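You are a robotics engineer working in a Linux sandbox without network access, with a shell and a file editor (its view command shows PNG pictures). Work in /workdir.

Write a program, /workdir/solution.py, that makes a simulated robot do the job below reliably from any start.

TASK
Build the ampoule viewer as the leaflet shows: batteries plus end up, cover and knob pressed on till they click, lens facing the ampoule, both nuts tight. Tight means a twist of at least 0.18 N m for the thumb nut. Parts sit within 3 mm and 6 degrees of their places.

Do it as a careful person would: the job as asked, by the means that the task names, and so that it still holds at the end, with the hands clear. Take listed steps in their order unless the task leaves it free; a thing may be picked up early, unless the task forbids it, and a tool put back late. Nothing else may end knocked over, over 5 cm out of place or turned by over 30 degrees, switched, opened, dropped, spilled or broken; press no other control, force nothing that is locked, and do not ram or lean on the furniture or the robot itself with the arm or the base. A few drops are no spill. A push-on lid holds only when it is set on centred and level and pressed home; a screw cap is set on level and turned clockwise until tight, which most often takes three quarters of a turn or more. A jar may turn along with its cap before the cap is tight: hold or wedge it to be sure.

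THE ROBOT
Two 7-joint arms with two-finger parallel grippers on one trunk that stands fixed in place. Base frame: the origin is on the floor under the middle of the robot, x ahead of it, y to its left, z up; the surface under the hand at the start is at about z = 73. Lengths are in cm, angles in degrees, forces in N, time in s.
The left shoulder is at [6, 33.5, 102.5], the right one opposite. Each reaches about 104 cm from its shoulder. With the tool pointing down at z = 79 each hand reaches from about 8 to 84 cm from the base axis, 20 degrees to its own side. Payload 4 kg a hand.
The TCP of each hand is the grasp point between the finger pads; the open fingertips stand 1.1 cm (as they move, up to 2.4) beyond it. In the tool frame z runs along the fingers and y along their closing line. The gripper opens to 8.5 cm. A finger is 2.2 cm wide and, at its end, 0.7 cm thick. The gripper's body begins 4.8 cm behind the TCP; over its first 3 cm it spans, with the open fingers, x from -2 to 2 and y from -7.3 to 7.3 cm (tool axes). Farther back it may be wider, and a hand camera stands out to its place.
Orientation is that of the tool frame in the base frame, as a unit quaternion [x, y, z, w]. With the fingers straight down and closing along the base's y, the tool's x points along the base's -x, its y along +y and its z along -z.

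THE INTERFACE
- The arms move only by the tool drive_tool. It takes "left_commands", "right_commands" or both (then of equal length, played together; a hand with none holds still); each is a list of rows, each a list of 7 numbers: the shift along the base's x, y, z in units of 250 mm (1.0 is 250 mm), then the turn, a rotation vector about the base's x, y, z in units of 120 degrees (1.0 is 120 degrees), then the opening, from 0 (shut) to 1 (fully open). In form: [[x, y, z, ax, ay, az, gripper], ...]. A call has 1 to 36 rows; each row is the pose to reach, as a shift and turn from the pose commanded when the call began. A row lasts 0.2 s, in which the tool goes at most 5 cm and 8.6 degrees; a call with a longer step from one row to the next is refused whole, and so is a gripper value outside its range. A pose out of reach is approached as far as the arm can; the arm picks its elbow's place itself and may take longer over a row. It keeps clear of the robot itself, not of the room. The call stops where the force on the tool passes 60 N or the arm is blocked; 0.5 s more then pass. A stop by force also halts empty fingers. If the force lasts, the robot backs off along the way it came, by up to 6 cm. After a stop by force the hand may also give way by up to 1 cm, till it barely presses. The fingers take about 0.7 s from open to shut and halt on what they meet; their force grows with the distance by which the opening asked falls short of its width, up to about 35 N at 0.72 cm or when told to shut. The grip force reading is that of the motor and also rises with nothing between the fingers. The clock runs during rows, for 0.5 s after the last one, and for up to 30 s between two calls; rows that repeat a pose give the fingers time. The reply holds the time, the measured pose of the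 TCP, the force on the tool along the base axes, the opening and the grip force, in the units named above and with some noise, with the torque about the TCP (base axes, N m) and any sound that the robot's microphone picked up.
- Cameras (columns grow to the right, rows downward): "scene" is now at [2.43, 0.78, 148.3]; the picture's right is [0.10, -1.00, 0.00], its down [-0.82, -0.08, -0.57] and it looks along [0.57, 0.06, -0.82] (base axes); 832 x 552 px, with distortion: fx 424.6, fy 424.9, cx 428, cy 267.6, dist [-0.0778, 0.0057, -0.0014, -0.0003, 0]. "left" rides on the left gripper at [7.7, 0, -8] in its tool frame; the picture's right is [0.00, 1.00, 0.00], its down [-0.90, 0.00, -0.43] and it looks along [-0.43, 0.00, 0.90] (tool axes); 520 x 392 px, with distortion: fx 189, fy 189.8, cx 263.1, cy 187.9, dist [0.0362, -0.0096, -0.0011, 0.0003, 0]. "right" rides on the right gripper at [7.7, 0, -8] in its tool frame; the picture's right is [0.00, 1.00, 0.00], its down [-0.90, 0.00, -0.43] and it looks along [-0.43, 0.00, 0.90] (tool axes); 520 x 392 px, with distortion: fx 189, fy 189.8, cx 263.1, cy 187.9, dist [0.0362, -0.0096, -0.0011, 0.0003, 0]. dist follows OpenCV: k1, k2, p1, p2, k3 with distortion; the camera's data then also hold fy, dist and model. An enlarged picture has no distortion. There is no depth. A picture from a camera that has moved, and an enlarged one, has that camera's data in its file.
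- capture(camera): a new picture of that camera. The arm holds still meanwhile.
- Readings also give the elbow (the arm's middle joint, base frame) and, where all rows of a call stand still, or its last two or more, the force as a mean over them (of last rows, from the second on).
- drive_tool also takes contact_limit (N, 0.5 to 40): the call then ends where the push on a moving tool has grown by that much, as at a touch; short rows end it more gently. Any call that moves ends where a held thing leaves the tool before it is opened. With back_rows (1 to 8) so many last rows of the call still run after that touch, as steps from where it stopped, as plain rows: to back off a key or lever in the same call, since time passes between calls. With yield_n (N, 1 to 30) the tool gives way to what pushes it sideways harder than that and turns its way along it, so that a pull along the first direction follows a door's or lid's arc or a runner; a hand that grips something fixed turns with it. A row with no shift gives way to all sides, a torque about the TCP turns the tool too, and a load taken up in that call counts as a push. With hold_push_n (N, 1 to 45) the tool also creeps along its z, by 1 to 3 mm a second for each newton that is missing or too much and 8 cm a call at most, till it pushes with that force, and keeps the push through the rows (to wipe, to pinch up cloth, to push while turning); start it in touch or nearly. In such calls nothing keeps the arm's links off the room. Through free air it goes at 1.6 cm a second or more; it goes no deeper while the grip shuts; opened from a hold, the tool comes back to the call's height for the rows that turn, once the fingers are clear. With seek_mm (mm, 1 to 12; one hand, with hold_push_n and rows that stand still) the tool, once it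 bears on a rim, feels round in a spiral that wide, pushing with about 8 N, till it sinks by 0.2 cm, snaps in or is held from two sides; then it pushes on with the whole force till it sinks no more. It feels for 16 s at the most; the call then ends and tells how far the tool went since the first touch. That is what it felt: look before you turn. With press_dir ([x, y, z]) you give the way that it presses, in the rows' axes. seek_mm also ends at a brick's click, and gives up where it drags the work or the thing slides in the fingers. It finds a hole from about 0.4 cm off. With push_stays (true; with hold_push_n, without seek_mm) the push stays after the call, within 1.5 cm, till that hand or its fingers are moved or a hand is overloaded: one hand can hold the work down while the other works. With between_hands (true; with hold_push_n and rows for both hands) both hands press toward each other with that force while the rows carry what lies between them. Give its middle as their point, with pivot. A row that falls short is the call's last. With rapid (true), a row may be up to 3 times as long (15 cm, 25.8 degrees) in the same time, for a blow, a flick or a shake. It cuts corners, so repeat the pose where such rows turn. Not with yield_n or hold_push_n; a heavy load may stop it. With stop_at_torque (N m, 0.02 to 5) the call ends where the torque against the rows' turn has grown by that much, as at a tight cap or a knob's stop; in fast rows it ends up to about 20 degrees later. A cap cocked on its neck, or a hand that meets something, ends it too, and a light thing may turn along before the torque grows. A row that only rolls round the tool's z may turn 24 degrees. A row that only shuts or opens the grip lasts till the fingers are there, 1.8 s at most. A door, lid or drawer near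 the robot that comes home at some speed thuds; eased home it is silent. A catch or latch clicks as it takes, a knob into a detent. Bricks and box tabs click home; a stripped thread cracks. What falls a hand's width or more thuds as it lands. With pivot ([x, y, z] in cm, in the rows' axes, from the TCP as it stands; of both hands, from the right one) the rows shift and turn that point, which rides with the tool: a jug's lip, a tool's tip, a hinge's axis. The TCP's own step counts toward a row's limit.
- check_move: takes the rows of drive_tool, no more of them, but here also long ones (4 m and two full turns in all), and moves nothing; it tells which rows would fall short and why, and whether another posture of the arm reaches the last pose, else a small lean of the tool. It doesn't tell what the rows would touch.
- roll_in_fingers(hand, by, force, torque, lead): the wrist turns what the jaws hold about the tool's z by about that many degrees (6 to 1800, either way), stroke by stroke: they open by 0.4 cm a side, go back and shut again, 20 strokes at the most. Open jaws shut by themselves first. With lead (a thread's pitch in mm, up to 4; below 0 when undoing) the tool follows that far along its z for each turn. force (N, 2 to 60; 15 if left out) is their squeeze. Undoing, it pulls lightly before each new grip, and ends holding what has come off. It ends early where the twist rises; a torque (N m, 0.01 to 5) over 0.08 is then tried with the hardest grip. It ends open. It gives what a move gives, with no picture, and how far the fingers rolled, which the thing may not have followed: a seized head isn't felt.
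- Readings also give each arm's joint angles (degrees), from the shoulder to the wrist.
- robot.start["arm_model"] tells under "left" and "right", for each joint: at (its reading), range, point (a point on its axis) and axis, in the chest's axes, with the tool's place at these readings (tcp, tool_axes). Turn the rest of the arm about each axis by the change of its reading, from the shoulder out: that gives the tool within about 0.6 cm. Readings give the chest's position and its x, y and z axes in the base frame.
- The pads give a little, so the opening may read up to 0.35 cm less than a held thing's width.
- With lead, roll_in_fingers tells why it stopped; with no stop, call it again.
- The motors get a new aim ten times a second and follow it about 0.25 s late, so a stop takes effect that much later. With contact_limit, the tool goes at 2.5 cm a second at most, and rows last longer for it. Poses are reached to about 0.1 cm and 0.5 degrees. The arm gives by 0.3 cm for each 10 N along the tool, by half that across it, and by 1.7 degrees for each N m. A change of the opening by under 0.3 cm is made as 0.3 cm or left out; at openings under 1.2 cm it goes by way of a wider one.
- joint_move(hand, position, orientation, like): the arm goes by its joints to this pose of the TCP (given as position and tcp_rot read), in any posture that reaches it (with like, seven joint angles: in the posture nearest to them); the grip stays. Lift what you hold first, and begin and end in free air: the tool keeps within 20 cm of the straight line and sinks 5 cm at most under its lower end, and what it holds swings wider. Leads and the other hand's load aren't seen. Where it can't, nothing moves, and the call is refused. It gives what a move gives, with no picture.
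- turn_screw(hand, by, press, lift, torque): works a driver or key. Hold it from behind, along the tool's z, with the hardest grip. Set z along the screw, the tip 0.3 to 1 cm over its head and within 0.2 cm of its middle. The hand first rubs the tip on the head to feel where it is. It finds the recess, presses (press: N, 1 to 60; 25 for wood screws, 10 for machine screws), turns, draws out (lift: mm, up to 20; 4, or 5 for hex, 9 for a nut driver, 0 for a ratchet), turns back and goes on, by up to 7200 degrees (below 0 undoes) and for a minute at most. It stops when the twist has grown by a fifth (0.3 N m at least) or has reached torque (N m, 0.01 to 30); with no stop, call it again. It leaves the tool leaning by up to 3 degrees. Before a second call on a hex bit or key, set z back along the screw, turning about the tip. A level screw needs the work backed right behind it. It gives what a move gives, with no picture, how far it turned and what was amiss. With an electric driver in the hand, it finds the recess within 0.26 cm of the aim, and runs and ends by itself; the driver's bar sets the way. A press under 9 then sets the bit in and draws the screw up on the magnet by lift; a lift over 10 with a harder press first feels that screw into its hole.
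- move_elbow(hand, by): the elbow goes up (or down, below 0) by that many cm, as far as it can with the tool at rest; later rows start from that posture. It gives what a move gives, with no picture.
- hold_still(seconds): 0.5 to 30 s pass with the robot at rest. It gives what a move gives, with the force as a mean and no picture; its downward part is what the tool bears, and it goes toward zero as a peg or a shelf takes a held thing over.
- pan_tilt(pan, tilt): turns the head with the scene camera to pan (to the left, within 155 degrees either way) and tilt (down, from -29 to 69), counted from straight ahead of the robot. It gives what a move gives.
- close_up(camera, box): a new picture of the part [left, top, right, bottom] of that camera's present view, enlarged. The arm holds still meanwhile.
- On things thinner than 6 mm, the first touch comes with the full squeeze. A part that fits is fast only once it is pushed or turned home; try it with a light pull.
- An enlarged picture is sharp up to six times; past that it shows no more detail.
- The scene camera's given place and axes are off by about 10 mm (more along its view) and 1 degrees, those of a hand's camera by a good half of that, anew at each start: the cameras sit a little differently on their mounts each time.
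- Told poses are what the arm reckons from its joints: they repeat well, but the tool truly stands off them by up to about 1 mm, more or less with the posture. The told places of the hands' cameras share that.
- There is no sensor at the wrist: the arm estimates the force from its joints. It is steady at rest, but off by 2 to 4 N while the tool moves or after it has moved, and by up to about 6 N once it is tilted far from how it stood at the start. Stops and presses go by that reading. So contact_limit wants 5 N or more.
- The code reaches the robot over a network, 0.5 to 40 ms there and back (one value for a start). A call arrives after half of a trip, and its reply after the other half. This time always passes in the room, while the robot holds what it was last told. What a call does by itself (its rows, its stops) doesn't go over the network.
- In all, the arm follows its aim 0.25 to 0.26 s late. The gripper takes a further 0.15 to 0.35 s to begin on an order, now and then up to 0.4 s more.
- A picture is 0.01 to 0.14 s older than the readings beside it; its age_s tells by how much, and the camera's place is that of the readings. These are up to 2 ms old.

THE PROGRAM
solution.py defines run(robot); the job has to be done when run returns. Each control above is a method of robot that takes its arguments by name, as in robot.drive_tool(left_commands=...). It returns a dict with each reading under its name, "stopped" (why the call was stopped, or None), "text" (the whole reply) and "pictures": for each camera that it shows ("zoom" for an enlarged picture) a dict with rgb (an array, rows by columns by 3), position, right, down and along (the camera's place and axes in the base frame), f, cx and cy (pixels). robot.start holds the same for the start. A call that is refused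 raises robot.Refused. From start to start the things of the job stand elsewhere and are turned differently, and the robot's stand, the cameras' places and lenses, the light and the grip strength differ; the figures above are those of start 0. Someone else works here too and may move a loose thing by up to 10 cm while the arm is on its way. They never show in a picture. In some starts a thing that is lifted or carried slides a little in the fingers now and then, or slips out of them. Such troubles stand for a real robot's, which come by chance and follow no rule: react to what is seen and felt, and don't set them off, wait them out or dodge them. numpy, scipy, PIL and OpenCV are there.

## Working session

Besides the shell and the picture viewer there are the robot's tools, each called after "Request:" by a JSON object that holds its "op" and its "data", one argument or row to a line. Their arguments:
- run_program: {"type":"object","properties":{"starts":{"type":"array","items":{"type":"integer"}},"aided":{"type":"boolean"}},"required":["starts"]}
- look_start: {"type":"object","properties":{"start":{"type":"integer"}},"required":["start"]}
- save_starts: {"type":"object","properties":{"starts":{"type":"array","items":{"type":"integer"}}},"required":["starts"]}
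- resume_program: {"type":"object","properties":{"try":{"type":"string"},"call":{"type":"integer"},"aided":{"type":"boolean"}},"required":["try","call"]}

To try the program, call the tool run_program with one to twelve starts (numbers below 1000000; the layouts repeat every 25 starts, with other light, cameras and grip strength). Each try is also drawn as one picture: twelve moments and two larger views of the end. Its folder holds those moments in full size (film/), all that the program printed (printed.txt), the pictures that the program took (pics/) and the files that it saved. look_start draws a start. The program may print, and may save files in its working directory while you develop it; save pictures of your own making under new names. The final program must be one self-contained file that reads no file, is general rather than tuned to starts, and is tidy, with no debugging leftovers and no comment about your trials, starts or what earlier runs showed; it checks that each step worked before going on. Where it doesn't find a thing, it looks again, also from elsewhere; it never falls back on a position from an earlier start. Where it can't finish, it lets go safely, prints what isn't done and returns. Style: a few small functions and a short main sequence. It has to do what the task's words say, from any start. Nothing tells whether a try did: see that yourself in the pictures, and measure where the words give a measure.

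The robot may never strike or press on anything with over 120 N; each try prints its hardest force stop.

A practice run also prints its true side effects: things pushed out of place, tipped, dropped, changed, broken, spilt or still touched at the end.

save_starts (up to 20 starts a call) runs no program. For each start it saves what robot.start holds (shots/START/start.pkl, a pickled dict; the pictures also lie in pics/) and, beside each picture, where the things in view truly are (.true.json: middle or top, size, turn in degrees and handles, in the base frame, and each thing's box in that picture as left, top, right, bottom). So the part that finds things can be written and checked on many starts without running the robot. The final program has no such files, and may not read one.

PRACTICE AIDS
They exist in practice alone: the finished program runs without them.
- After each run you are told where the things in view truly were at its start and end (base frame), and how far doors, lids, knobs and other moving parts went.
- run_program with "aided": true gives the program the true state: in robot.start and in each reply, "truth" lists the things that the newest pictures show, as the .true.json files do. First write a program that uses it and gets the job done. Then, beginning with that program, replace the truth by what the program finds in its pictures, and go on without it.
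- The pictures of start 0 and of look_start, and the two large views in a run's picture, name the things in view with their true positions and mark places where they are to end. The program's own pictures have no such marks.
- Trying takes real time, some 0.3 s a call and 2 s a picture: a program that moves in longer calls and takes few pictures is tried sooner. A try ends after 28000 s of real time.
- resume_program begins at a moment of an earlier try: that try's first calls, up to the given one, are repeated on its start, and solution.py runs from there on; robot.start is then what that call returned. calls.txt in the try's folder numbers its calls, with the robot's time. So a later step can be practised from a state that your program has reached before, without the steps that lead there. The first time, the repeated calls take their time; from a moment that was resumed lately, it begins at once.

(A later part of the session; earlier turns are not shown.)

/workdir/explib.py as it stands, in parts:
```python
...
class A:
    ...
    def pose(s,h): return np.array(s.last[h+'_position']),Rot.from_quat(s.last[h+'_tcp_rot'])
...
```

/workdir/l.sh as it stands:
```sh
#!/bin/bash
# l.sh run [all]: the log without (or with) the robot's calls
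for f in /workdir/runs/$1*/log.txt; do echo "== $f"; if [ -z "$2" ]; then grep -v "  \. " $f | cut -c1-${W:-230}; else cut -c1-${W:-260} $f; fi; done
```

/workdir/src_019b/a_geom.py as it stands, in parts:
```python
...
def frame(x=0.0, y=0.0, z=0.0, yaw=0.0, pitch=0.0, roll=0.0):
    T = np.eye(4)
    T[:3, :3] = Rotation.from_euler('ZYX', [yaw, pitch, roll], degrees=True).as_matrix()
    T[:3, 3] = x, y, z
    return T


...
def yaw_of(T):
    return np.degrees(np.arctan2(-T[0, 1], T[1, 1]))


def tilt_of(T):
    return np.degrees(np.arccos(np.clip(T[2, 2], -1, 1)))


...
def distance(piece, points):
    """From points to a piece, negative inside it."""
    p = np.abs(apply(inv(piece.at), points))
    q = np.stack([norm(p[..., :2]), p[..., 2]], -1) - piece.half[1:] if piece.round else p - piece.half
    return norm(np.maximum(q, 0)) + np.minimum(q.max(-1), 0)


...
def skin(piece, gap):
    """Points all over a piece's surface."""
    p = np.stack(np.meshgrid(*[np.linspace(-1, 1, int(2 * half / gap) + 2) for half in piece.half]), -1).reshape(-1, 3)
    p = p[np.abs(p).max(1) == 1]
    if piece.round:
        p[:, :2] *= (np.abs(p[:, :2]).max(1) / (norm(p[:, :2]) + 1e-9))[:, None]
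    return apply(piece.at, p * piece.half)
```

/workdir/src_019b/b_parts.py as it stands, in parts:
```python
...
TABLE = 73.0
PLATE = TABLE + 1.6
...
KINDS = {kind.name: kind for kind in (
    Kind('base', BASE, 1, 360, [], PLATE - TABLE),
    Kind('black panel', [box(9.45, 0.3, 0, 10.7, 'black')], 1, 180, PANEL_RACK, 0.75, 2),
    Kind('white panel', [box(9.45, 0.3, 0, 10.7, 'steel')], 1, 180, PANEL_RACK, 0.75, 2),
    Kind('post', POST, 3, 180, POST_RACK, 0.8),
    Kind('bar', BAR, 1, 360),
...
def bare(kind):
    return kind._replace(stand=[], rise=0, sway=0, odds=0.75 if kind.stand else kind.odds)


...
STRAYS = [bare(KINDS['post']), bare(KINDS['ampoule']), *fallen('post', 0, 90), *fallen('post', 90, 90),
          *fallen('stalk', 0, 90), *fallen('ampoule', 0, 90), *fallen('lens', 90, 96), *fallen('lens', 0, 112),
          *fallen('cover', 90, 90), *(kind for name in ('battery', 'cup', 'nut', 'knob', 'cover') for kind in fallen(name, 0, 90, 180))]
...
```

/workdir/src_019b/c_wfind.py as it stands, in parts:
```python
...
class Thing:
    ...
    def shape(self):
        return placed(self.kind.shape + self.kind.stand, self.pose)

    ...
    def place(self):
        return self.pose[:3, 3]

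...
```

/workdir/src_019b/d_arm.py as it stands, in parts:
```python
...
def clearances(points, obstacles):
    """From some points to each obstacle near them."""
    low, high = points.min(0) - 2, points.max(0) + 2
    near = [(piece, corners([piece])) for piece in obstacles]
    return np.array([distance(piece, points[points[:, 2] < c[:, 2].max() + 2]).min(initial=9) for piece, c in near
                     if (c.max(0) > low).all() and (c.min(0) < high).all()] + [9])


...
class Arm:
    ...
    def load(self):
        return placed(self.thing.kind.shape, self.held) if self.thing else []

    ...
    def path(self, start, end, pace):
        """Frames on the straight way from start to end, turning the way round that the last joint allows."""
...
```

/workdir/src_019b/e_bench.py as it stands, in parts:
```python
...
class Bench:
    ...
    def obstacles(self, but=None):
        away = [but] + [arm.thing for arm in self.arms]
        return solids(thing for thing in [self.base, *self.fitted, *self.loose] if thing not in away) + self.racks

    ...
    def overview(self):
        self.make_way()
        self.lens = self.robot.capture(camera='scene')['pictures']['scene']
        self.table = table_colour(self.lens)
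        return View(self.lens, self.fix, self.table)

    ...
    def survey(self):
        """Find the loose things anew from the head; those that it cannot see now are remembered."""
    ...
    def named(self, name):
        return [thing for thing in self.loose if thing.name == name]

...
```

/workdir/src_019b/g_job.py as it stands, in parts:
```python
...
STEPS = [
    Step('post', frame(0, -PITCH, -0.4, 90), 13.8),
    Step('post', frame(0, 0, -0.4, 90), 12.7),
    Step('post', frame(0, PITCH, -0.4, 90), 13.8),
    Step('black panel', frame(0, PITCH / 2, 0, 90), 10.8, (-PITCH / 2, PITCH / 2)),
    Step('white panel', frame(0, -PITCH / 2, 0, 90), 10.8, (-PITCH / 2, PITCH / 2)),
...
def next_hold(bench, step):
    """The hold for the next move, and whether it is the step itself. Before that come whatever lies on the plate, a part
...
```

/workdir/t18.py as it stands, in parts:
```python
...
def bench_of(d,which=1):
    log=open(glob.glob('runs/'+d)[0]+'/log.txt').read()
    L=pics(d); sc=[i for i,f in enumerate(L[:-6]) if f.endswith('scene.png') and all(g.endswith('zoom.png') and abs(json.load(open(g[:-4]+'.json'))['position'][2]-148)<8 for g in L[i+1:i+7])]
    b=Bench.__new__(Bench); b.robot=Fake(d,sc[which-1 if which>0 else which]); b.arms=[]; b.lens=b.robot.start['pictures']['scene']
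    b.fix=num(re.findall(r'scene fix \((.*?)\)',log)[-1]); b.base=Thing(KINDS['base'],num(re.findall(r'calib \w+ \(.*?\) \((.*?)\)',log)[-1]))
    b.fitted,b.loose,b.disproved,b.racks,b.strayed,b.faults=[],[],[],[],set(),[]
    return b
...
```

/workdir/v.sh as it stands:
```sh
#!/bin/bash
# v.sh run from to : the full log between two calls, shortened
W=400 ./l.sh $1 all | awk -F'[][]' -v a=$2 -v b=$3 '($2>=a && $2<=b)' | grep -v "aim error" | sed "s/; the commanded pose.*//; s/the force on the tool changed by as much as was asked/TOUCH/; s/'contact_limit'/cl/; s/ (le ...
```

```bash
cd /workdir && for s in 76 78 80; do W=170 ./l.sh 021_start$s | grep -E "CHOSEN|INJECT|TROUBLE|TRUTH|==|sweep.*\[\(|plan .*_|Error|line|real time" | grep -v "DONE" | awk '{k=$0; sub(/^\[[0-9]+\] /,"",k); if (!(k in seen)) print; seen[k]=1}' | sed "s/, ('battery cover'[^)]*)//; s/ step \[.*//"; done
```

```text
== /workdir/runs/021_start76/log.txt
[0] CHOSEN (5, 7, 9, 11, 14)
[142] INJECT drop battery row 16 of 25 (49.73 12.91 91.01 | -60.0 0.0 0.0)
[150] TROUBLE the battery was dropped
[153] TRUTH [('battery', [73.6, 37.8, 75.5], 0, 154.0), ('battery', [54.5, 8.7, 75.9], 90, 63.0)]
[183] TROUBLE no hand can take the battery
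[184] TRUTH [('battery', [49.8, 12.8, 77.3], 0, 109.0), ('battery', [54.5, 8.7, 75.9], 90, 63.0)]
[214] == FAILED battery
[229] INJECT drop knob row 10 of 25 (50.14 -16.65 90.89 | 50.7 0.7 -3.8)
[237] TROUBLE the knob was dropped
[240] TRUTH [('dimmer knob', [50.7, -16.9, 73.9], 0, 88.0)]
[301] INJECT drop stalk row 25 of 30 (48.93 2.61 83.77 | -90.0 0.0 0.0)
[341] INJECT drop ampoule row 3 of 34 (39.67 -30.46 85.51 | -90.0 -0.0 0.0)
[349] TROUBLE the ampoule was dropped
[352] TRUTH [('test ampoule', [38.9, -26.9, 75.5], 91, 161.0)]
[362] TROUBLE the ampoule is not where it was seen
[375] TROUBLE no hand can take the ampoule
[386] == FAILED ampoule
[445] INJECT drop nut row 24 of 36 (58.88 -15.45 91.00 | 146.4 13.4 -6.1)
[447] TROUBLE the nut was dropped
[450] TRUTH [('thumb nut', [67.9, -18.6, 73.7], 180, -6.0), ('thumb nut', [64.6, -13.2, 73.7], 0, 95.0)]
[470] TRUTH [('thumb nut', [67.9, -18.6, 73.7], 180, -6.0), ('thumb nut', [68.6, 5.5, 75.1], 90, 34.0)]
[481] TROUBLE the nut is not where it was seen
[553] real time 2803.547 cpu 667.615
== /workdir/runs/021_start78/log.txt
[0] CHOSEN (2, 8, 10, 12, 13)
[60] TROUBLE the post was dropped
[63] TRUTH [('grooved post', [54.4, 28.2, 79.4], 0, -74.0), ('grooved post', [55.9, 22.8, 79.4], 0, -75.0), ('grooved post', [57.3, 17.4, 79.4], 0, -78.0)]
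[116] INJECT drop post row 3 of 18 (55.73 22.77 85.72 | 104.9 0.1 -0.1)
[127] TRUTH [('grooved post', [63.8, -2.4, 79.8], 0, -89.0), ('grooved post', [55.7, 22.9, 79.4], 0, -63.0), ('grooved post', [63.8, -13.4, 79.8], 0, -90.0)]
[268] INJECT drop cover row 16 of 23 (54.73 6.25 90.94 | 90.1 -0.0 0.1)
[276] TROUBLE the cover was dropped
[279] TRUTH [('battery cover', [56.3, 18.2, 75.2], 0, -25.0)]
[334] INJECT drop cup row 10 of 28 (61.89 -17.93 90.93 | -41.2 0.4 0.1)
[342] TROUBLE the cup was dropped
[345] TRUTH [('spinner cup', [62.1, -18.6, 74.4], 0, 10.0)]
[398] INJECT drop lens row 9 of 27 (43.82 -10.79 91.00 | 15.1 -0.0 0.1)
[406] TROUBLE the lens was dropped
[409] TRUTH [('lens stalk', [54.0, -2.5, 76.6], 0, -13.0), ('magnifying lens', [44.0, -10.7, 76.3], 0, -164.0)]
[441] INJECT drop bar row 14 of 32 (68.15 25.84 91.01 | 176.9 1.7 -0.1)
[449] TROUBLE the bar was dropped
[452] TRUTH [('lamp bar', [67.7, 26.4, 74.3], 2, 174.0)]
[505] TROUBLE the nut was dropped
[508] TRUTH [('thumb nut', [80.7, -18.8, 73.7], 0, -18.0), ('thumb nut', [45.1, -3.8, 73.7], 180, -49.0)]
[556] real time 2829.822 cpu 555.885
== /workdir/runs/021_start80/log.txt
[0] CHOSEN (5, 7, 9, 11, 14)
[142] INJECT drop battery row 6 of 25 (39.39 0.44 91.03 | -60.1 0.2 0.6)
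[150] TROUBLE the battery was dropped
[153] TRUTH [('battery', [44.0, 18.8, 74.3], 90, 20.0), ('battery', [58.5, 37.1, 75.5], 0, -47.0)]
[181] TROUBLE no hand can take the battery
[182] TRUTH [('battery', [44.0, 18.8, 74.3], 90, 20.0), ('battery', [49.7, 12.8, 77.3], 0, -92.0)]
[209] == FAILED battery
[223] INJECT drop knob row 22 of 33 (51.55 -6.04 90.88 | 42.4 -0.1 -0.3)
[231] TROUBLE the knob was dropped
[234] TRUTH [('dimmer knob', [52.5, -16.9, 73.9], 180, 6.0)]
[356] TROUBLE the knob does not go home
[368] TRUTH [('dimmer knob', [52.5, -16.8, 73.9], 180, 3.0)]
[503] TRUTH [('dimmer knob', [52.6, -16.9, 73.9], 180, 0.0)]
[637] TRUTH [('dimmer knob', [52.6, -17.0, 73.9], 180, -6.0)]
[637] == FAILED knob
[674] INJECT drop stalk row 22 of 34 (52.03 0.30 90.82 | -68.5 0.5 0.0)
[682] TROUBLE the stalk was dropped
[685] TRUTH [('lens stalk', [41.5, 4.5, 73.6], 90, -93.0)]
[693] plan stalk_ right cost 6.598 w 1.2 (41.56 4.71 75.65 | 177.2 -0.0 180.0) (36.79 2.67 75.65 | 90.0 0.0 180.0)
[711] plan stalk_ left cost 11.032 w 1.2 (36.79 4.05 75.51 | -90.0 -55.0 -180.0) (35.14 1.72 76.42 | -150.0 35.0 -180.0)
[720] TROUBLE the left arm was held up on its way
[732] TRUTH [('lens stalk', [37.0, 2.6, 73.6], 90, 180.0)]
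[740] plan stalk_ left cost 11.031 w 1.2 (36.66 4.13 75.51 | -90.6 -55.0 -180.0) (35.14 1.72 76.42 | -150.0 35.0 -180.0)
[802] INJECT drop ampoule row 4 of 34 (37.23 -27.26 87.33 | -30.2 -0.1 0.2)
[810] TROUBLE the ampoule was dropped
[813] TRUTH [('test ampoule', [37.4, -30.8, 74.8], 73, -50.0)]
[821] plan ampoule_ right cost 6.804 w 1.61 (36.42 -33.01 75.64 | -126.8 -0.0 180.0) (34.79 2.47 75.64 | 90.0 0.0 -180.0)
[842] plan ampoule_ right cost 13.13 w 1.61 (34.79 1.10 75.50 | 90.0 -55.0 -180.0) (33.32 3.52 75.85 | 150.0 35.0 180.0)
[927] INJECT drop nut row 5 of 36 (74.31 -6.11 89.14 | -29.6 -1.9 2.6)
[929] TROUBLE the nut was dropped
[932] TRUTH [('thumb nut', [72.1, -22.5, 73.7], 0, 98.0), ('thumb nut', [72.3, 4.7, 73.7], 180, -13.0)]
[942] TROUBLE the nut is not where it was seen
[997] real time 3645.145 cpu 712.434
```

```bash
cd /workdir && cat m.py; W=200 ./l.sh 021_start76 | awk -F'[][]' '($2>=349 && $2<=362) || ($2>=445 && $2<=490)' | cut -c1-200; W=200 ./l.sh 021_start80 | awk -F'[][]' '($2>=234 && $2<=262) || ($2>=932 && $2<=945)' | cut -c1-200;  W=200 ./l.sh 021_start78 | awk -F'[][]' '($2>=495 && $2<=520)' | cut -c1-200
```

```text
import sys,glob,cv2,numpy as np,os
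# usage: m.py cols scale run:pattern ...   montage of kept overlays (kNNN) or pictures (pNNN)
cols=int(sys.argv[1]);sc=float(sys.argv[2]);fs=[]
for a in sys.argv[3:]:
    r,ps=a.split(':');d=glob.glob('/workdir/runs/'+r)[0]
    for p in ps.split(','):
        fs+=sorted(glob.glob(f'{d}/pics/{p[1:]}*.png') if p[0]=='p' else glob.glob(f'{d}/film/{p[1:]}*') if p[0]=='f' else glob.glob(f'{d}/{p}*.jpg'))
ims=[cv2.resize(cv2.imread(f),(int(520*sc),int(392*sc)),interpolation=cv2.INTER_AREA) for f in fs];h,w=ims[0].shape[:2]
M=np.zeros((h*((len(ims)+cols-1)//cols),w*cols,3),np.uint8)
for k,i in enumerate(ims): M[k//cols*h:k//cols*h+h,k%cols*w:k%cols*w+w]=i
if os.path.exists('/workdir/m1.png'): os.remove('/workdir/m1.png')
cv2.imwrite('/workdir/m1.png',M);print([f.split('/')[-1] for f in fs])
[349] TROUBLE the ampoule was dropped
[352] TRUTH [('test ampoule', [38.9, -26.9, 75.5], 91, 161.0)]
[359] survey nut 77.3,-24.8,73.0 0 r87; vial 63.3,-47.9,73.0 0 r86; vial 56.9,-41.5,73.0 0 r85; lens 62.5,-29.7,73.0 99 r84; vial 50.1,-41.6,73.0 0 r83; vial 50.4,-47.7,73.0 0 r82; nut 64.5,-13.1,73.0
[360] plan ampoule right cost 5.675 w 1.6 (39.63 -30.48 78.13 | 135.1 -0.0 -180.0) (53.53 2.61 80.44 | 165.0 -0.0 180.0)
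[362] inspect ampoule (39.63 -30.48 73.39 | -89.9 0.0 -0.0) -> (37.90 -28.64 73.01 | 0.0 0.0 0.0) 0.193 [0:0.06 0:0.14 0:0.16 1:0.19 1:0.16 2:0.00 2:0.00]
[362] TROUBLE the ampoule is not where it was seen
[445] INJECT drop nut row 24 of 36 (58.88 -15.45 91.00 | 146.4 13.4 -6.1) step [-0.959  0.802 -0.   ]
[447] TROUBLE the nut was dropped
[450] TRUTH [('thumb nut', [67.9, -18.6, 73.7], 180, -6.0), ('thumb nut', [64.6, -13.2, 73.7], 0, 95.0)]
[457] survey vial 63.3,-47.9,73.0 0 r87; vial 56.9,-41.5,73.0 0 r84; vial 50.1,-41.6,73.0 0 r83; vial 50.4,-47.7,73.0 0 r81; nut 64.5,-13.1,73.0 0 r80; vial 63.0,-41.5,73.0 0 r79; vial 56.9,-47.8,73.0
[459] plan nut right cost 5.134 w 2.52 (64.50 -13.08 75.75 | -180.0 -0.0 -180.0) (36.73 2.61 75.75 | 135.0 0.0 180.0)
[461] inspect nut (64.50 -13.08 73.00 | 0.0 0.0 -0.0) -> (64.54 -13.08 73.02 | 0.0 -0.0 0.0) 0.804 [0:0.80 0:0.80 1:0.49 1:0.48 2:0.40]
[464] gripped nut 0.09 20.3 (0.07 -0.05 0.02 | -0.1 -0.1 -0.2)
[465] hold nut S (0.01 -0.01 -0.02 | -0.0 0.2 0.3) 0.93 0.88 
[467] TROUBLE the nut was dropped
[470] TRUTH [('thumb nut', [67.9, -18.6, 73.7], 180, -6.0), ('thumb nut', [68.6, 5.5, 75.1], 90, 34.0)]
[477] survey vial 63.3,-47.9,73.0 0 r86; vial 56.9,-41.5,73.0 0 r84; vial 50.1,-41.6,73.0 0 r84; vial 50.4,-47.7,73.0 0 r83; nut 67.5,-18.5,73.0 0 r79; vial 69.3,-41.5,73.0 0 r79; vial 56.9,-47.8,73.0
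[479] plan nut right cost 4.951 w 2.52 (64.57 -13.05 75.76 | 180.0 -0.1 179.9) (36.73 2.61 75.75 | 135.0 0.0 180.0)
[481] inspect nut (64.56 -13.04 73.01 | -0.0 0.1 0.1) -> (64.56 -13.06 73.01 | -0.0 -0.0 0.0) 0.0 [0:0.00]
[481] TROUBLE the nut is not where it was seen
[484] TRUTH [('thumb nut', [67.9, -18.6, 73.7], 180, -6.0), ('thumb nut', [68.6, 5.5, 75.1], 90, 34.0)]
[234] TRUTH [('dimmer knob', [52.5, -16.9, 73.9], 180, 6.0)]
[241] survey bar 67.5,35.0,73.0 102 r99; knob 52.5,-16.8,73.0 0 r99; cover 74.1,-33.4,73.0 72 r99; vial 56.9,-41.4,73.0 0 r92; cup 52.6,-24.4,73.0 0 r90; vial 63.4,-47.8,73.0 0 r90; lens 44.5,-23.7,73
[241] plan knob left cost 1.908 w 2.16 (52.50 -16.76 76.02 | -120.0 -0.0 180.0) (49.80 -6.84 77.91 | -120.0 0.0 180.0)
[243] inspect knob (52.50 -16.76 73.00 | 0.0 0.0 0.0) -> (52.44 -16.87 73.00 | 0.0 0.0 -0.0) 0.907 [0:0.91 0:0.91 1:0.52 1:0.32 2:0.81]
[246] gripped knob 0.0 18.8 (0.05 -0.05 0.04 | 0.1 -0.1 -0.1)
[247] hold knob S (0.08 -0.01 0.01 | 0.0 0.1 -0.4) 0.53 0.69 
[250] hold knob  (-0.01 0.00 0.01 | 0.0 0.1 -0.0) 0.91 0.86 
[251] seat knob (-0.05 -0.01 0.00 | 0.1 0.0 0.0) [0.29]
[254]   aim error (0.01 0.07 1.34 | 0.1 0.0 0.1)
[255]   stuck at (-0.00 0.08 1.12 | 0.1 0.0 0.1)
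[256] hold knob J (0.03 -0.01 0.02 | 0.0 1.0 0.2) 0.87 0.88 
[256] stopped knob (-0.04 0.07 1.14 | 0.1 1.0 0.3)
[259] hold knob  (0.00 -0.01 -0.00 | -0.0 0.0 0.2) 0.9 0.85 
[260] seat knob (-0.03 -0.01 -0.01 | 0.1 0.0 0.0) [0.27]
[932] TRUTH [('thumb nut', [72.1, -22.5, 73.7], 0, 98.0), ('thumb nut', [72.3, 4.7, 73.7], 180, -13.0)]
[939] survey knob 52.6,-16.8,73.0 0 r99; vial 56.9,-41.3,73.0 0 r92; vial 63.4,-47.8,73.0 0 r90; vial 57.0,-47.7,73.0 0 r87; nut 72.1,-22.3,73.0 0 r83; vial 50.2,-41.5,73.0 0 r83; vial 50.6,-47.6,73.0
[940] plan nut right cost 5.505 w 2.52 (73.89 -6.03 75.93 | 150.4 9.8 -179.9) (36.55 2.91 75.91 | 135.0 10.0 -180.0)
[942] inspect nut (74.19 -6.20 73.02 | -29.6 0.2 -0.1) -> (74.21 -6.26 73.02 | -29.6 0.0 0.0) 0.0 [0:0.00]
[942] TROUBLE the nut is not where it was seen
[945] TRUTH [('thumb nut', [72.1, -22.5, 73.7], 0, 98.0), ('thumb nut', [72.3, 4.7, 73.7], 180, -13.0)]
[496] stopped nut (-0.00 -0.01 -0.02 | -0.5 -0.2 0.4)
[498] plan nut left cost 2.588 w 2.52 (41.66 -2.56 75.75 | -120.0 0.0 -180.0) (63.67 8.45 90.34 | -105.0 -0.1 179.9)
[500] inspect nut (41.66 -2.56 73.00 | 60.0 0.0 0.0) -> (41.71 -2.60 73.01 | 60.0 0.0 0.0) 0.875 [0:0.88 0:0.87 1:0.51 1:0.28 2:0.45]
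[503] gripped nut 0.07 26.5 (0.02 -0.04 0.05 | 0.1 -0.1 -0.1)
[504] hold nut S (0.04 0.00 -0.00 | -0.0 0.0 0.2) 0.89 0.86 
[505] TROUBLE the nut was dropped
[508] TRUTH [('thumb nut', [80.7, -18.8, 73.7], 0, -18.0), ('thumb nut', [45.1, -3.8, 73.7], 180, -49.0)]
[515] survey nut 44.7,-3.9,73.0 0 r89; vial 61.9,-46.7,73.0 0 r87; vial 68.4,-53.1,73.0 0 r87; nut 80.5,-18.9,73.0 0 r83; vial 55.1,-46.8,73.0 0 r79; vial 55.5,-53.0,73.0 0 r78; vial 74.3,-46.7,73.0 0
[515] plan nut left cost 2.565 w 2.52 (44.73 -3.91 75.75 | -120.0 -0.0 180.0) (63.67 8.45 90.34 | -105.0 -0.1 179.9)
[517] inspect nut (44.73 -3.91 73.00 | 0.0 0.0 -0.0) -> (44.96 -4.02 72.98 | 0.0 0.0 -0.0) 0.775 [0:0.77 0:0.77 0:0.12 1:0.52 1:0.34 2:0.57]
[520] gripped nut 0.01 24.0 (0.03 -0.06 0.01 | 0.0 0.2 -0.1)
```

```bash
cd /workdir && W=230 ./v.sh 021_start78 497 507; W=230 ./v.sh 021_start76 462 467; W=230 ./v.sh 021_start78 57 60; python3 m.py 4 0.6 021_start78:k500,k504,k517,k521 021_start80:k243,k247,k250 021_start75:k431
```

```text
[497]  l  4r t 1095.7 [41.9, -2.21, 75.84] F [-1.0, 0.9, -1.2] w 3.6 0.0 j7 48.9 
[498]  l  5r t 1097.2 [41.97, -2.26, 80.37] F [0.5, 1.3, 0.9] w 3.6 0.0 j7 50.8 
[498] plan nut left cost 2.588 w 2.52 (41.66 -2.56 75.75 | -120.0 0.0 -180.0) (63.67 8.45 90.34 | -105.0 -0.1 179.9)
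[499]  l  13r t 1100.7 [41.64, -2.46, 81.66] F [-0.6, 1.1, 0.3] w 4.0 0.1 j7 43.0 
[500] inspect nut (41.66 -2.56 73.00 | 60.0 0.0 0.0) -> (41.71 -2.60 73.01 | 60.0 0.0 0.0) 0.875 [0:0.88 0:0.87 1:0.51 1:0.28 2:0.45]
[501]  l  4r t 1103.8 [41.68, -2.55, 79.24] F [0.2, 0.2, 1.2] w 4.0 0.1 j7 41.9 
[502]  l {cl: 8} 8r t 1106.0 [41.71, -2.5, 75.77] F [1.4, 0.1, 0.0] w 4.0 0.0 j7 40.1 
[503]  l  4r t 1107.7 [41.69, -2.47, 75.77] F [1.1, -0.1, 0.1] w 2.59 26.5 j7 40.1 
[503] gripped nut 0.07 26.5 (0.02 -0.04 0.05 | 0.1 -0.1 -0.1)
[504] hold nut S (0.04 0.00 -0.00 | -0.0 0.0 0.2) 0.89 0.86 
[505]  l  5r t 1109.2 [41.73, -2.44, 78.75] F [-0.5, -0.3, -0.5] w 1.6 0.1 j7 41.9 stopped in row 5: the held thing left the tool
[505] TROUBLE the nut was dropped
[507]  l  29r t 1115.5 [26.0, 70.11, 103.93] F [-2.4, -0.7, -0.5] w 1.6 0.0 j7 123.8 
[462]  r  4r t 1180.0 [64.53, -13.23, 79.36] F [0.9, 0.9, -0.3] w 3.99 0.0 j7 165.7 
[463]  r {cl: 8} 8r t 1182.2 [64.68, -13.16, 75.85] F [1.6, 1.0, 1.3] w 3.99 0.1 j7 163.5 
[464]  r  4r t 1183.9 [64.68, -13.16, 75.86] F [1.6, 1.2, 1.3] w 2.61 20.3 j7 163.5 
[464] gripped nut 0.09 20.3 (0.07 -0.05 0.02 | -0.1 -0.1 -0.2)
[465] hold nut S (0.01 -0.01 -0.02 | -0.0 0.2 0.3) 0.93 0.88 
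[466]  r  5r t 1185.6 [64.65, -13.18, 78.84] F [0.7, 2.1, -1.8] w 2.61 20.8 j7 163.2 
[467]  r  35r t 1187.8 [64.68, -13.18, 93.01] F [0.0, 1.2, 0.6] w 1.59 0.0 j7 163.0 heard: thud / stopped in row 8: the held thing left the tool
[467] TROUBLE the nut was dropped
[57] SEATED post (0.19 -0.17 -0.00 | -9.5 0.2 0.0) rate 0.0
[58]  r  2r t 132.6 [57.03, 17.46, 101.25] F [-0.1, 0.9, 0.1] w 3.36 0.0 j7 139.8 
[59] SEATED post (0.20 -0.18 -0.00 | -10.1 0.2 -0.1) rate 0.0
[60]  r  2r t 133.6 [57.08, 17.49, 104.23] F [-0.5, 0.1, -0.5] w 3.36 0.0 j7 140.3 
[60] TROUBLE the post was dropped
['k500_inspect_nut.jpg', 'k504_hold_nut.jpg', 'k517_inspect_nut.jpg', 'k521_hold_nut.jpg', 'k243_inspect_knob.jpg', 'k247_hold_knob.jpg', 'k250_hold_knob.jpg', 'k431_inspect_ampoule.jpg']
```

View /workdir/m1.png

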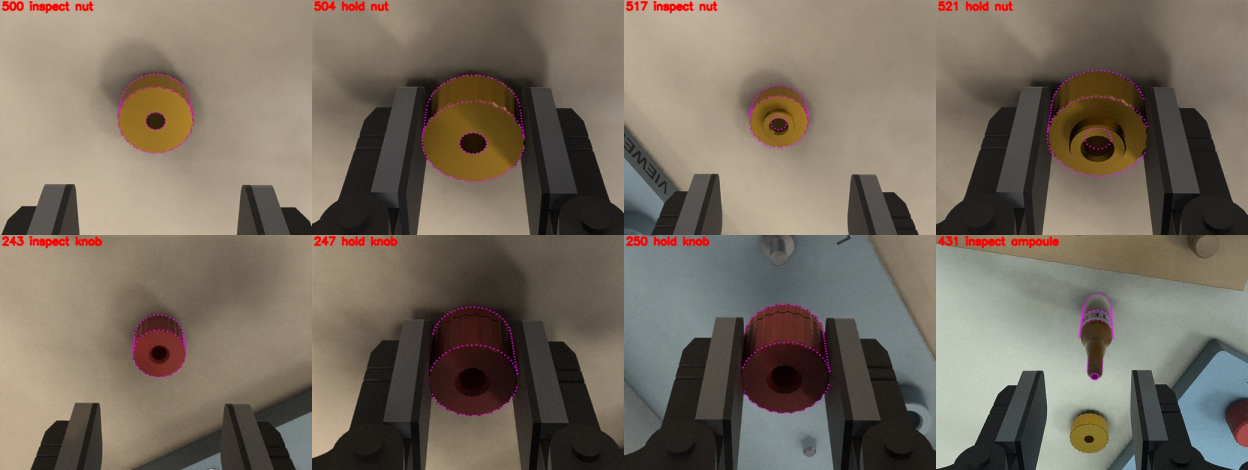

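```bash
cd /workdir && cat t31.py; echo ----; cat t20.py; echo ----; cat t29.py; W=900 ./l.sh 021_start80 | grep -E "^\[(189|188|190|187)\] survey"; W=250 ./v.sh 021_start78 521 556 | grep -E "roll|SEATED" | cut -c1-250
```

```text
"""righting plans for every fallen kind at random places"""
from t18 import *
import dev
def full(d):
    dev.LOG=lambda *a:None
    b=bench_of(d); k0=b.robot.k; b.survey(); b.robot.k=k0; v=b.overview(); b.overview=lambda:v
    for side in (1,-1):
        a=Arm.__new__(Arm); a.name='left' if side>0 else 'right'; a.side=side; a.shoulder=np.array([6,33.5*side,102.5]); a.thing=None; b.arms.append(a)
    return b
def one(d):
    b=full(d); rng=np.random.default_rng(1); out=[]; keep=list(b.loose)
    for i,k in enumerate(STRAYS):
        if not k.righted: continue
        res=''; t0=time.process_time()
        for _ in range(4):
            b.loose=[t for t in keep if t.name!=k.name]
            while True:
                t=Thing(k,frame(rng.uniform(36,74),rng.uniform(-25,35),73,rng.uniform(0,360)))
                if clearances(np.vstack([skin(p,.5) for p in t.shape]),b.obstacles()).min()>.3: break
            b.loose.append(t); h=plan_aside(b,t)
            res+='-' if not h else 'R' if tilt_of(h.put)>45 else 'c'
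        out.append(f'{k.name}{i}:{res}({time.process_time()-t0:.0f}s)')
    return d+' '+' '.join(out)
if __name__=='__main__':
    with mp.Pool(2) as p: print('\n'.join(p.map(one,sys.argv[1:])))
----
from t18 import *
END={50:[('post',56.9,38,75.4),('battery',67.4,28.2,74.3),('stalk',62.2,-14.2,73.6),('lens',56.4,11.1,75.4),('ampoule',48.8,-9.9,73.7),('nut',56.2,7.4,75.9),('knob',58.2,-14.3,74.1)],
51:[('battery',62,27.7,74.3),('cup',66.8,-9.3,74.6),('stalk',63.2,-17.9,73.6),('ampoule',48.3,-9.8,78.3)],
53:[('stalk',64.5,-10.5,75.2),('lens',57.5,-10.5,75.4),('knob',69.9,-16,74.1)],
55:[('battery',63.4,8.3,74.3),('cup',53.9,11.1,76.2),('lens',43.1,-25.1,73.8),('ampoule',47,-22.7,73.7)],
57:[('post',57.1,21.7,74),('battery',72.3,13.2,74.3),('cup',64.4,-18.1,74.6),('stalk',39.6,-15.3,73.6),('lens',51.5,-29.6,75.2),('knob',54.1,-9.7,75.5)],
59:[('post',54,8,75.6),('battery',49.7,29.3,75.5),('lens',70.5,5.4,74.1),('nut',54.5,15.1,75.3)]}
if __name__=='__main__':
  ims=[]
  for s,L in END.items():
    b=bench_of(f'018_start{s}',-1); b.overview(); close=[(b.close_view(r),p) for r,p in b.tiles()]
    for n,*p in L:
        v,pl=min(close,key=lambda c:norm(c[1].mean(0)-p))
        im=crop(v,[placed([box(.02,.02,0,.02)],frame(*p))],220,4.2); ims.append(label(im,f'{s} {n}'))
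  sheet(ims,'m1.png',7)
----
"""do stray variants beat the true upright thing in hand views?"""
from t18 import *
import collections
def one(r):
    import dev; dev.LOG=lambda *a:None; dev.KEEP=lambda *a:None
    log=open(f'runs/{r}/log.txt').read(); b=bench_of(r); b.strayed=set(KINDS); out=[]
    for m in re.finditer(r'\[(\d+)\] inspect (\w+) \(.*?\) -> \((.*?)\) (\S+)',log):
        n,name,T=int(m.group(1)),m.group(2),num(m.group(3))
        if len(b.kinds(name))<2 or float(m.group(4))<.4: continue
        v,_=kept(r,n); t=Thing(KINDS[name],T); others=solids([b.base]); places=b.places(*T[:2,3],2.5,.2)
        R=[max([settle(v,o,others).rating for o in search(v,k,places,others,3,.15)+[t]*(k is t.kind)]+[0]) for k in b.kinds(name)]
        out.append((name,R))
    return out
if __name__=='__main__':
    D=[os.path.basename(d) for d in sorted(glob.glob('runs/019*'))]+['017_start26','017_start29','017_start30','017_start32']
    with mp.Pool(2) as p: A=sum(p.map(one,D),[])
    for name in sorted({n for n,_ in A}):
        R=np.array([r for n,r in A if n==name]); print(name,len(R),'true min/med',R[:,0].min().round(2),np.median(R[:,0]).round(2),'stray max',R[:,1:].max(0).round(2),'least margin',(R[:,:1]-R[:,1:]).min(0).round(2))
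[189] survey bar 67.5,35.0,73.0 102 r99; cover 74.1,-33.4,73.0 72 r99; knob 75.2,3.6,73.0 0 r98; vial 56.9,-41.3,73.0 0 r92; cup 52.6,-24.4,73.0 0 r90; vial 63.4,-47.8,73.0 0 r89; lens 44.5,-23.7,73.0 76 r87; vial 57.0,-47.7,73.0 0 r86; nut 74.1,-6.3,73.0 0 r85; nut 72.1,-22.3,73.0 0 r84; vial 50.2,-41.5,73.0 0 r83; vial 69.4,-41.4,73.0 0 r82; vial 50.6,-47.6,73.0 0 r81; vial 63.1,-41.4,73.0 0 r80; stalk 74.1,-13.9,73.0 0 r79; block 38.0,-21.2,73.0 80 r78; battery_ 43.7,19.7,73.0 -69 r76; vial 69.8,-47.7,73.0 0 r76; ampoule 37.1,-27.2,73.4 0 r66; vial 42.1,19.0,73.0 0 r40
[531]   . roll_ l {'by': 1800, 'force': 15, 'torque': 0.27899999999999997, 'lead': 1.0}  t 1225.9 [63.8, 8.45, 90.58] F [-0.5, -0.6, 1.6] w 1.28 28.8 j7 -1.4 fingers rolled: 640.0 / strokes: 5 / stopped: the grip shut on nothing
[532]   . roll_ l {'by': 1800, 'force': 15, 'torque': 0.27899999999999997, 'lead': 1.0}  t 1296.9 [63.86, 8.49, 90.62] F [-0.6, 1.1, -2.7] w 2.11 0.1 j7 157.0 fingers rolled: 890.0 / strokes: 6
[533]   . roll_ l {'by': 1800, 'force': 15, 'torque': 0.27899999999999997, 'lead': 1.0}  t 1365.5 [63.79, 8.45, 90.6] F [1.4, 1.2, -0.7] w 2.11 0.1 j7 157.4 fingers rolled: 720.0 / strokes: 5
[534]   . roll_ l {'by': 1800, 'force': 15, 'torque': 0.27899999999999997, 'lead': 1.0}  t 1428.4 [63.82, 8.57, 90.54] F [-1.7, -0.9, -0.1] w 2.11 0.1 j7 157.4 fingers rolled: 720.0 / strokes: 5
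[535]   . roll_ l {'by': 90, 'force': 60, 'torque': 0.216, 'lead': 1.0}  t 1451.3 [63.82, 8.54, 90.54] F [-0.1, 0.6, 1.9] w 2.08 0.0 j7 129.9 fingers rolled: 90.0 / strokes: 2
[536]   . roll_ l {'by': 1800, 'force': 15, 'torque': 0.27899999999999997, 'lead': 1.0}  t 1514.9 [63.78, 8.55, 90.64] F [0.7, 1.0, 0.8] w 2.21 0.0 j7 158.2 fingers rolled: 750.0 / strokes: 5
[537]   . roll_ l {'by': 1800, 'force': 15, 'torque': 0.27899999999999997, 'lead': 1.0}  t 1582.3 [63.82, 8.56, 90.65] F [-3.2, 0.2, -0.3] w 2.16 0.1 j7 158.6 fingers rolled: 720.0 / strokes: 5
[538]   . roll_ l {'by': 1800, 'force': 15, 'torque': 0.27899999999999997, 'lead': 1.0}  t 1644.0 [63.86, 8.55, 90.67] F [-0.8, 0.1, 0.8] w 2.11 0.1 j7 158.5 fingers rolled: 720.0 / strokes: 5
[539]   . roll_ l {'by': 1800, 'force': 15, 'torque': 0.27899999999999997, 'lead': 1.0}  t 1660.0 [64.0, 8.55, 90.9] F [0.1, 0.2, -1.1] w 0.0 18.8 j7 -5.1 fingers rolled: 0.0 / strokes: 0 / stopped: the grip shut on nothing
[540]   . roll_ l {'by': 90, 'force': 60, 'torque': 0.216, 'lead': 1.0}  t 1677.1 [63.97, 8.63, 90.89] F [-1.2, -1.1, 0.2] w 1.28 0.0 j7 0.2 fingers rolled: 2.0 / strokes: 2 / stopped: it turns too hard, or the strokes slip, at about 0.03 N m
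[541]   . roll_ l {'by': 1800, 'force': 15, 'torque': 0.27899999999999997, 'lead': 1.0}  t 1679.4 [63.97, 8.63, 90.89] F [-1.4, -1.2, -0.7] w 0.0 23.1 j7 0.2 fingers rolled: 0.0 / strokes: 0 / stopped: the jaws are shut, and hold nothing
[542]   . roll_ l {'by': 1800, 'force': 15, 'torque': 0.27899999999999997, 'lead': 1.0}  t 1681.4 [63.97, 8.63, 90.89] F [-1.1, -0.9, -0.4] w 0.0 23.5 j7 0.2 fingers rolled: 0.0 / strokes: 0 / stopped: the jaws are shut, and hold nothing
[543]   . roll_ l {'by': 1800, 'force': 15, 'torque': 0.27899999999999997, 'lead': 1.0}  t 1683.4 [63.97, 8.63, 90.89] F [-1.2, -1.2, -0.5] w 0.0 23.6 j7 0.2 fingers rolled: 0.0 / strokes: 0 / stopped: the jaws are shut, and hold nothing
[544]   . roll_ l {'by': 1800, 'force': 15, 'torque': 0.27899999999999997, 'lead': 1.0}  t 1685.5 [63.97, 8.63, 90.89] F [-1.2, -0.9, -0.5] w 0.0 23.4 j7 0.2 fingers rolled: 0.0 / strokes: 0 / stopped: the jaws are shut, and hold nothing
[545]   . roll_ l {'by': 90, 'force': 60, 'torque': 0.216, 'lead': 1.0}  t 1687.5 [63.97, 8.63, 90.89] F [-1.4, -1.1, -0.6] w 0.0 23.4 j7 0.2 fingers rolled: 0.0 / strokes: 0 / stopped: the jaws are shut, and hold nothing
[546]   . roll_ l {'by': 1800, 'force': 15, 'torque': 0.27899999999999997, 'lead': 1.0}  t 1689.5 [63.97, 8.63, 90.89] F [-1.5, -1.1, -0.5] w 0.0 23.1 j7 0.2 fingers rolled: 0.0 / strokes: 0 / stopped: the jaws are shut, and hold nothing
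[547]   . roll_ l {'by': 1800, 'force': 15, 'torque': 0.27899999999999997, 'lead': 1.0}  t 1691.5 [63.97, 8.63, 90.89] F [-1.3, -1.3, -0.6] w 0.0 23.3 j7 0.2 fingers rolled: 0.0 / strokes: 0 / stopped: the jaws are shut, and hold nothing
[548]   . roll_ l {'by': 1800, 'force': 15, 'torque': 0.27899999999999997, 'lead': 1.0}  t 1693.5 [63.97, 8.63, 90.89] F [-1.2, -1.2, -0.5] w 0.0 23.1 j7 0.2 fingers rolled: 0.0 / strokes: 0 / stopped: the jaws are shut, and hold nothing
[549]   . roll_ l {'by': 1800, 'force': 15, 'torque': 0.27899999999999997, 'lead': 1.0}  t 1695.5 [63.97, 8.63, 90.89] F [-1.2, -1.2, -0.5] w 0.0 23.7 j7 0.2 fingers rolled: 0.0 / strokes: 0 / stopped: the jaws are shut, and hold nothing
[550]   . roll_ l {'by': 90, 'force': 60, 'torque': 0.216, 'lead': 1.0}  t 1697.6 [63.97, 8.63, 90.89] F [-1.1, -1.0, -0.4] w 0.0 23.5 j7 0.2 fingers rolled: 0.0 / strokes: 0 / stopped: the jaws are shut, and hold nothing
[553] SEATED nut (-0.06 -0.11 -0.20 | 0.0 0.2 0.3) rate 0.908
```

```bash
cd /workdir && cat t18.py; W=1200 ./l.sh 021_start75 | grep -E "^\[(34[0-9]|44[01])\] (survey|plan|sweep|insp)" | sed 's/vial [^;]*r[6-9][0-9]; //g';  W=1200 ./l.sh 021_start76 | grep -E "^\[(16[0-9]|19[0-2]|37[0-9])\] (survey|sweep)" | sed 's/vial [^;]*r[6-9][0-9]; //g'
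```

```text
"""first survey of stored runs, against the truth"""
from dev import *
import re,multiprocessing as mp
def num(s): 
    a=[float(x) for x in s.replace('|',' ').split()]; return frame(*a)
class Fake:
    def __init__(s,d,k):
        s.L=pics(d); s.k=k; s.start={'pictures':{'scene':pic(s.L[k])}}
    def capture(s,**k): s.k+=1; return {'pictures':{'scene':pic(s.L[s.k-1])}}
    def close_up(s,**k): s.k+=1; return {'pictures':{'zoom':pic(s.L[s.k-1])}}
def bench_of(d,which=1):
    log=open(glob.glob('runs/'+d)[0]+'/log.txt').read()
    L=pics(d); sc=[i for i,f in enumerate(L[:-6]) if f.endswith('scene.png') and all(g.endswith('zoom.png') and abs(json.load(open(g[:-4]+'.json'))['position'][2]-148)<8 for g in L[i+1:i+7])]
    b=Bench.__new__(Bench); b.robot=Fake(d,sc[which-1 if which>0 else which]); b.arms=[]; b.lens=b.robot.start['pictures']['scene']
    b.fix=num(re.findall(r'scene fix \((.*?)\)',log)[-1]); b.base=Thing(KINDS['base'],num(re.findall(r'calib \w+ \(.*?\) \((.*?)\)',log)[-1]))
    b.fitted,b.loose,b.disproved,b.racks,b.strayed,b.faults=[],[],[],[],set(),[]
    return b
def one(d):
    import dev; dev.LOG=lambda *a:None
    b=bench_of(d); t0=time.process_time(); b.survey(); tr=truth(int(d.split('start')[1])%25); out=[]
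    for t in b.loose:
        if t.name in GRIPS:
            e=min([norm((T-t.pose)[:2,3]) for n,T in tr if n==t.name]+[99])
            if e>1 or t.rating<.55: out.append('%s%s r%d'%('FALSE(%.0f,%.0f) '%tuple(t.place[:2])*int(e>1),t.name,100*t.rating))
    for n,T in tr:
        if not any(t.name==n and norm((T-t.pose)[:2,3])<1 for t in b.loose): out.append('miss %s(%.0f,%.0f)'%(n,*T[:2,3]))
    return '%s %.0fs vials %d | '%(d,time.process_time()-t0,len(b.named('vial')))+'; '.join(out)
if __name__=='__main__':
    D=sys.argv[1:] or [os.path.basename(d) for d in sorted(glob.glob('runs/01[678]*'))]
    with mp.Pool(os.cpu_count()) as p: print('\n'.join(p.map(one,D)))
[348] survey nut 56.6,-9.4,73.0 0 r90; cup 38.0,3.1,73.0 0 r89; bar 70.2,44.2,73.0 19 r89; nut 75.7,-7.7,73.0 0 r85; block 44.4,-16.1,73.0 -69 r69; lens 34.3,12.4,73.0 6 r65; ampoule 46.5,-21.2,73.4 0 r65; stalk 51.1,10.3,74.6 0 r47
[349] plan stalk left cost 7.644 w 1.2 (50.77 9.28 79.49 | -105.0 30.0 180.0) (27.70 2.16 77.89 | -165.0 30.0 -180.0)
[441] survey nut 56.6,-9.3,73.0 0 r90; bar 70.2,44.2,73.0 19 r89; nut 75.7,-7.7,73.0 0 r84; block 44.2,-15.6,73.0 110 r78; lens 34.5,12.4,73.0 6 r65; stalk 45.5,54.3,73.0 0 r46; ampoule_ 70.8,7.8,73.0 -177 r38
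[160] survey cover 33.2,1.0,73.0 86 r99; knob 50.2,-22.1,73.0 0 r96; nut 77.3,-24.8,73.0 0 r87; lens 62.5,-29.7,73.0 99 r85; cup 68.0,-18.5,73.0 0 r82; battery 73.6,38.0,73.0 0 r81; nut 64.5,-13.1,73.0 0 r79; bar 66.7,30.3,73.0 -89 r76; battery_ 55.1,8.5,74.6 151 r73; block 40.3,-24.4,73.0 -97 r69; ampoule 39.6,-30.4,73.4 0 r67; stalk 63.1,-17.8,73.0 0 r67; vial 51.8,7.6,74.6 0 r42
[191] survey cover 33.2,1.0,73.0 86 r99; knob 50.2,-22.1,73.0 0 r96; nut 77.3,-24.8,73.0 0 r86; lens 62.5,-29.7,73.0 99 r84; cup 68.0,-18.5,73.0 0 r82; nut 64.5,-13.1,73.0 0 r81; bar 66.7,30.3,73.0 -89 r77; battery_ 55.1,8.5,74.6 151 r72; stalk 63.1,-17.8,73.0 0 r70; block 40.3,-24.4,73.0 -97 r68; ampoule 39.6,-30.4,73.4 0 r68; vial 69.7,-47.8,73.0 0 r59; vial? 51.8,7.6,74.6 0 r42
[372] survey nut 77.3,-24.8,73.0 0 r87; lens 62.5,-29.7,73.0 99 r83; nut 64.5,-13.1,73.0 0 r80; bar 66.7,30.3,73.0 -89 r76; battery_ 56.1,10.3,74.6 -89 r69; block 40.3,-24.4,73.0 82 r69; vial 69.7,-47.8,73.0 0 r59; vial 53.0,7.9,74.6 0 r52; ampoule_ 69.4,13.2,73.0 -146 r34
```

```bash
cd /workdir && cat > t34.py <<'EOF'
"""coverage of plans for fallen kinds at the stage of their step"""
from t18 import *
import dev
def full(d):
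    dev.LOG=lambda *a:None
    b=bench_of(d); k0=b.robot.k
    f=f'/tmp/loose_{d}.pkl'
    if os.path.exists(f): b.loose=[Thing(KINDS[n],T) for n,T in pickle.load(open(f,'rb'))]
    else: b.survey(); pickle.dump([(t.name,t.pose) for t in b.loose if t.rating>.5],open(f,'wb'))
    b.robot.k=k0; v=b.overview(); b.overview=lambda:v
    for side in (1,-1):
        a=Arm.__new__(Arm); a.name='left' if side>0 else 'right'; a.side=side; a.shoulder=np.array([6,33.5*side,102.5]); a.thing=None; b.arms.append(a)
    return b
def stage(b,keep,k):
    b.loose=list(keep); b.fitted=[]; b.racks=[]
    for s in STEPS[:k+1]:
        t=next(iter(b.named(s.name)),None)
        if t: b.loose.remove(t); b.racks+=t.stand
        if s is not STEPS[k]: b.fitted.append(Thing(bare(KINDS[s.name]),b.base.pose@s.seat))
def cases(b,n,seed=1):
    rng=np.random.default_rng(seed); keep=list(b.loose)
    for i,k in enumerate(STRAYS+[KINDS[n] for n in ('battery','cup','nut','knob','cover','stalk','lens')]):
        step=max(j for j,s in enumerate(STEPS) if s.name==k.name)
        for _ in range(n):
            stage(b,keep,step)
            while True:
                x,y=b.base.place[:2]+[rng.uniform(-20,14),rng.uniform(-20,20)]
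                z=PLATE if distance(b.base.shape[0],np.array([x,y,73.8]))<0 else TABLE
                t=Thing(k,frame(x,y,z,rng.uniform(0,360)))
                P=np.vstack([skin(p,.4) for p in t.shape]); P=P[P[:,2]>z+.1]
                if clearances(P,b.obstacles()).min()>.05: break
            b.loose.append(t); yield i,k,t,STEPS[step]
def one(d):
    b=full(d); out={}; fails=[]; t0=time.process_time()
    for i,k,t,step in cases(b,N):
        b.loose=[u for u in b.loose if u is t or u.name!=t.name]; b.strayed={t.name}
        try:
            h,last=next_hold(b,step)
            r='n' if h.thing is not t else 'D' if last else 'R' if tilt_of(h.put)>45 else 'c'
        except Trouble: r='-'
        out.setdefault(f'{k.name}{i}',[]).append(r)
        if r=='-': fails.append('%s%d(%.0f,%.0f,%d)'%(k.name,i,*(t.place-b.base.place)[:2],yaw_of(t.pose)))
    A=sum(out.values(),[])
    return '%s %.0fs fail %d/%d n %d\n '%(d,time.process_time()-t0,A.count('-'),len(A),A.count('n'))+' '.join(k+':'+''.join(v) for k,v in out.items())+'\n '+' '.join(fails)
N=int(os.environ.get('N',4))
if __name__=='__main__':
    with mp.Pool(2) as p: print('\n'.join(p.map(one,sys.argv[1:])))
EOF
export OMP_NUM_THREADS=1; time N=3 timeout 570 python3 t34.py 020_start79 020_start82
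```

```text
020_start79 357s fail 12/78 n 6
 post0:DDD ampoule1:DDD post2:-nc post3:cnn stalk4:cR- ampoule5:Rcc lens6:-nc lens7:ccc cover8:ccc battery9:cc- battery10:RnR cup11:ccc cup12:cRR nut13:c-- nut14:cRR knob15:cc- knob16:ccc cover17:-Rc cover18:-c- battery19:DD- cup20:DDD nut21:D-D knob22:DDD cover23:nDc stalk24:cDc lens25:DDD
 post2(-3,0,-88) stalk4(5,-2,75) lens6(6,1,-139) battery9(8,-1,98) nut13(6,-7,130) nut13(-1,17,0) knob15(-2,-5,-42) cover17(5,-6,31) cover18(-9,18,-12) cover18(7,0,81) battery19(2,-6,77) nut21(-7,2,-33)
020_start82 363s fail 7/78 n 5
 post0:DDD ampoule1:DDD post2:ncc post3:ncn stalk4:-cc ampoule5:c-R lens6:nc- lens7:Rc- cover8:ccc battery9:Rcc battery10:R-c cup11:nRR cup12:RRR nut13:-cR nut14:-RR knob15:cRc knob16:RRR cover17:Rcc cover18:ccc battery19:cDD cup20:DDD nut21:ccD knob22:DDc cover23:DDD stalk24:cDc lens25:DDD
 stalk4(-14,-5,114) ampoule5(14,-10,92) lens6(-9,-4,-21) lens7(-5,-5,171) battery10(2,4,12) nut13(3,8,58) nut14(-3,-3,-152)
real	6m40.986s
user	13m7.003s
sys	0m1.658s
```

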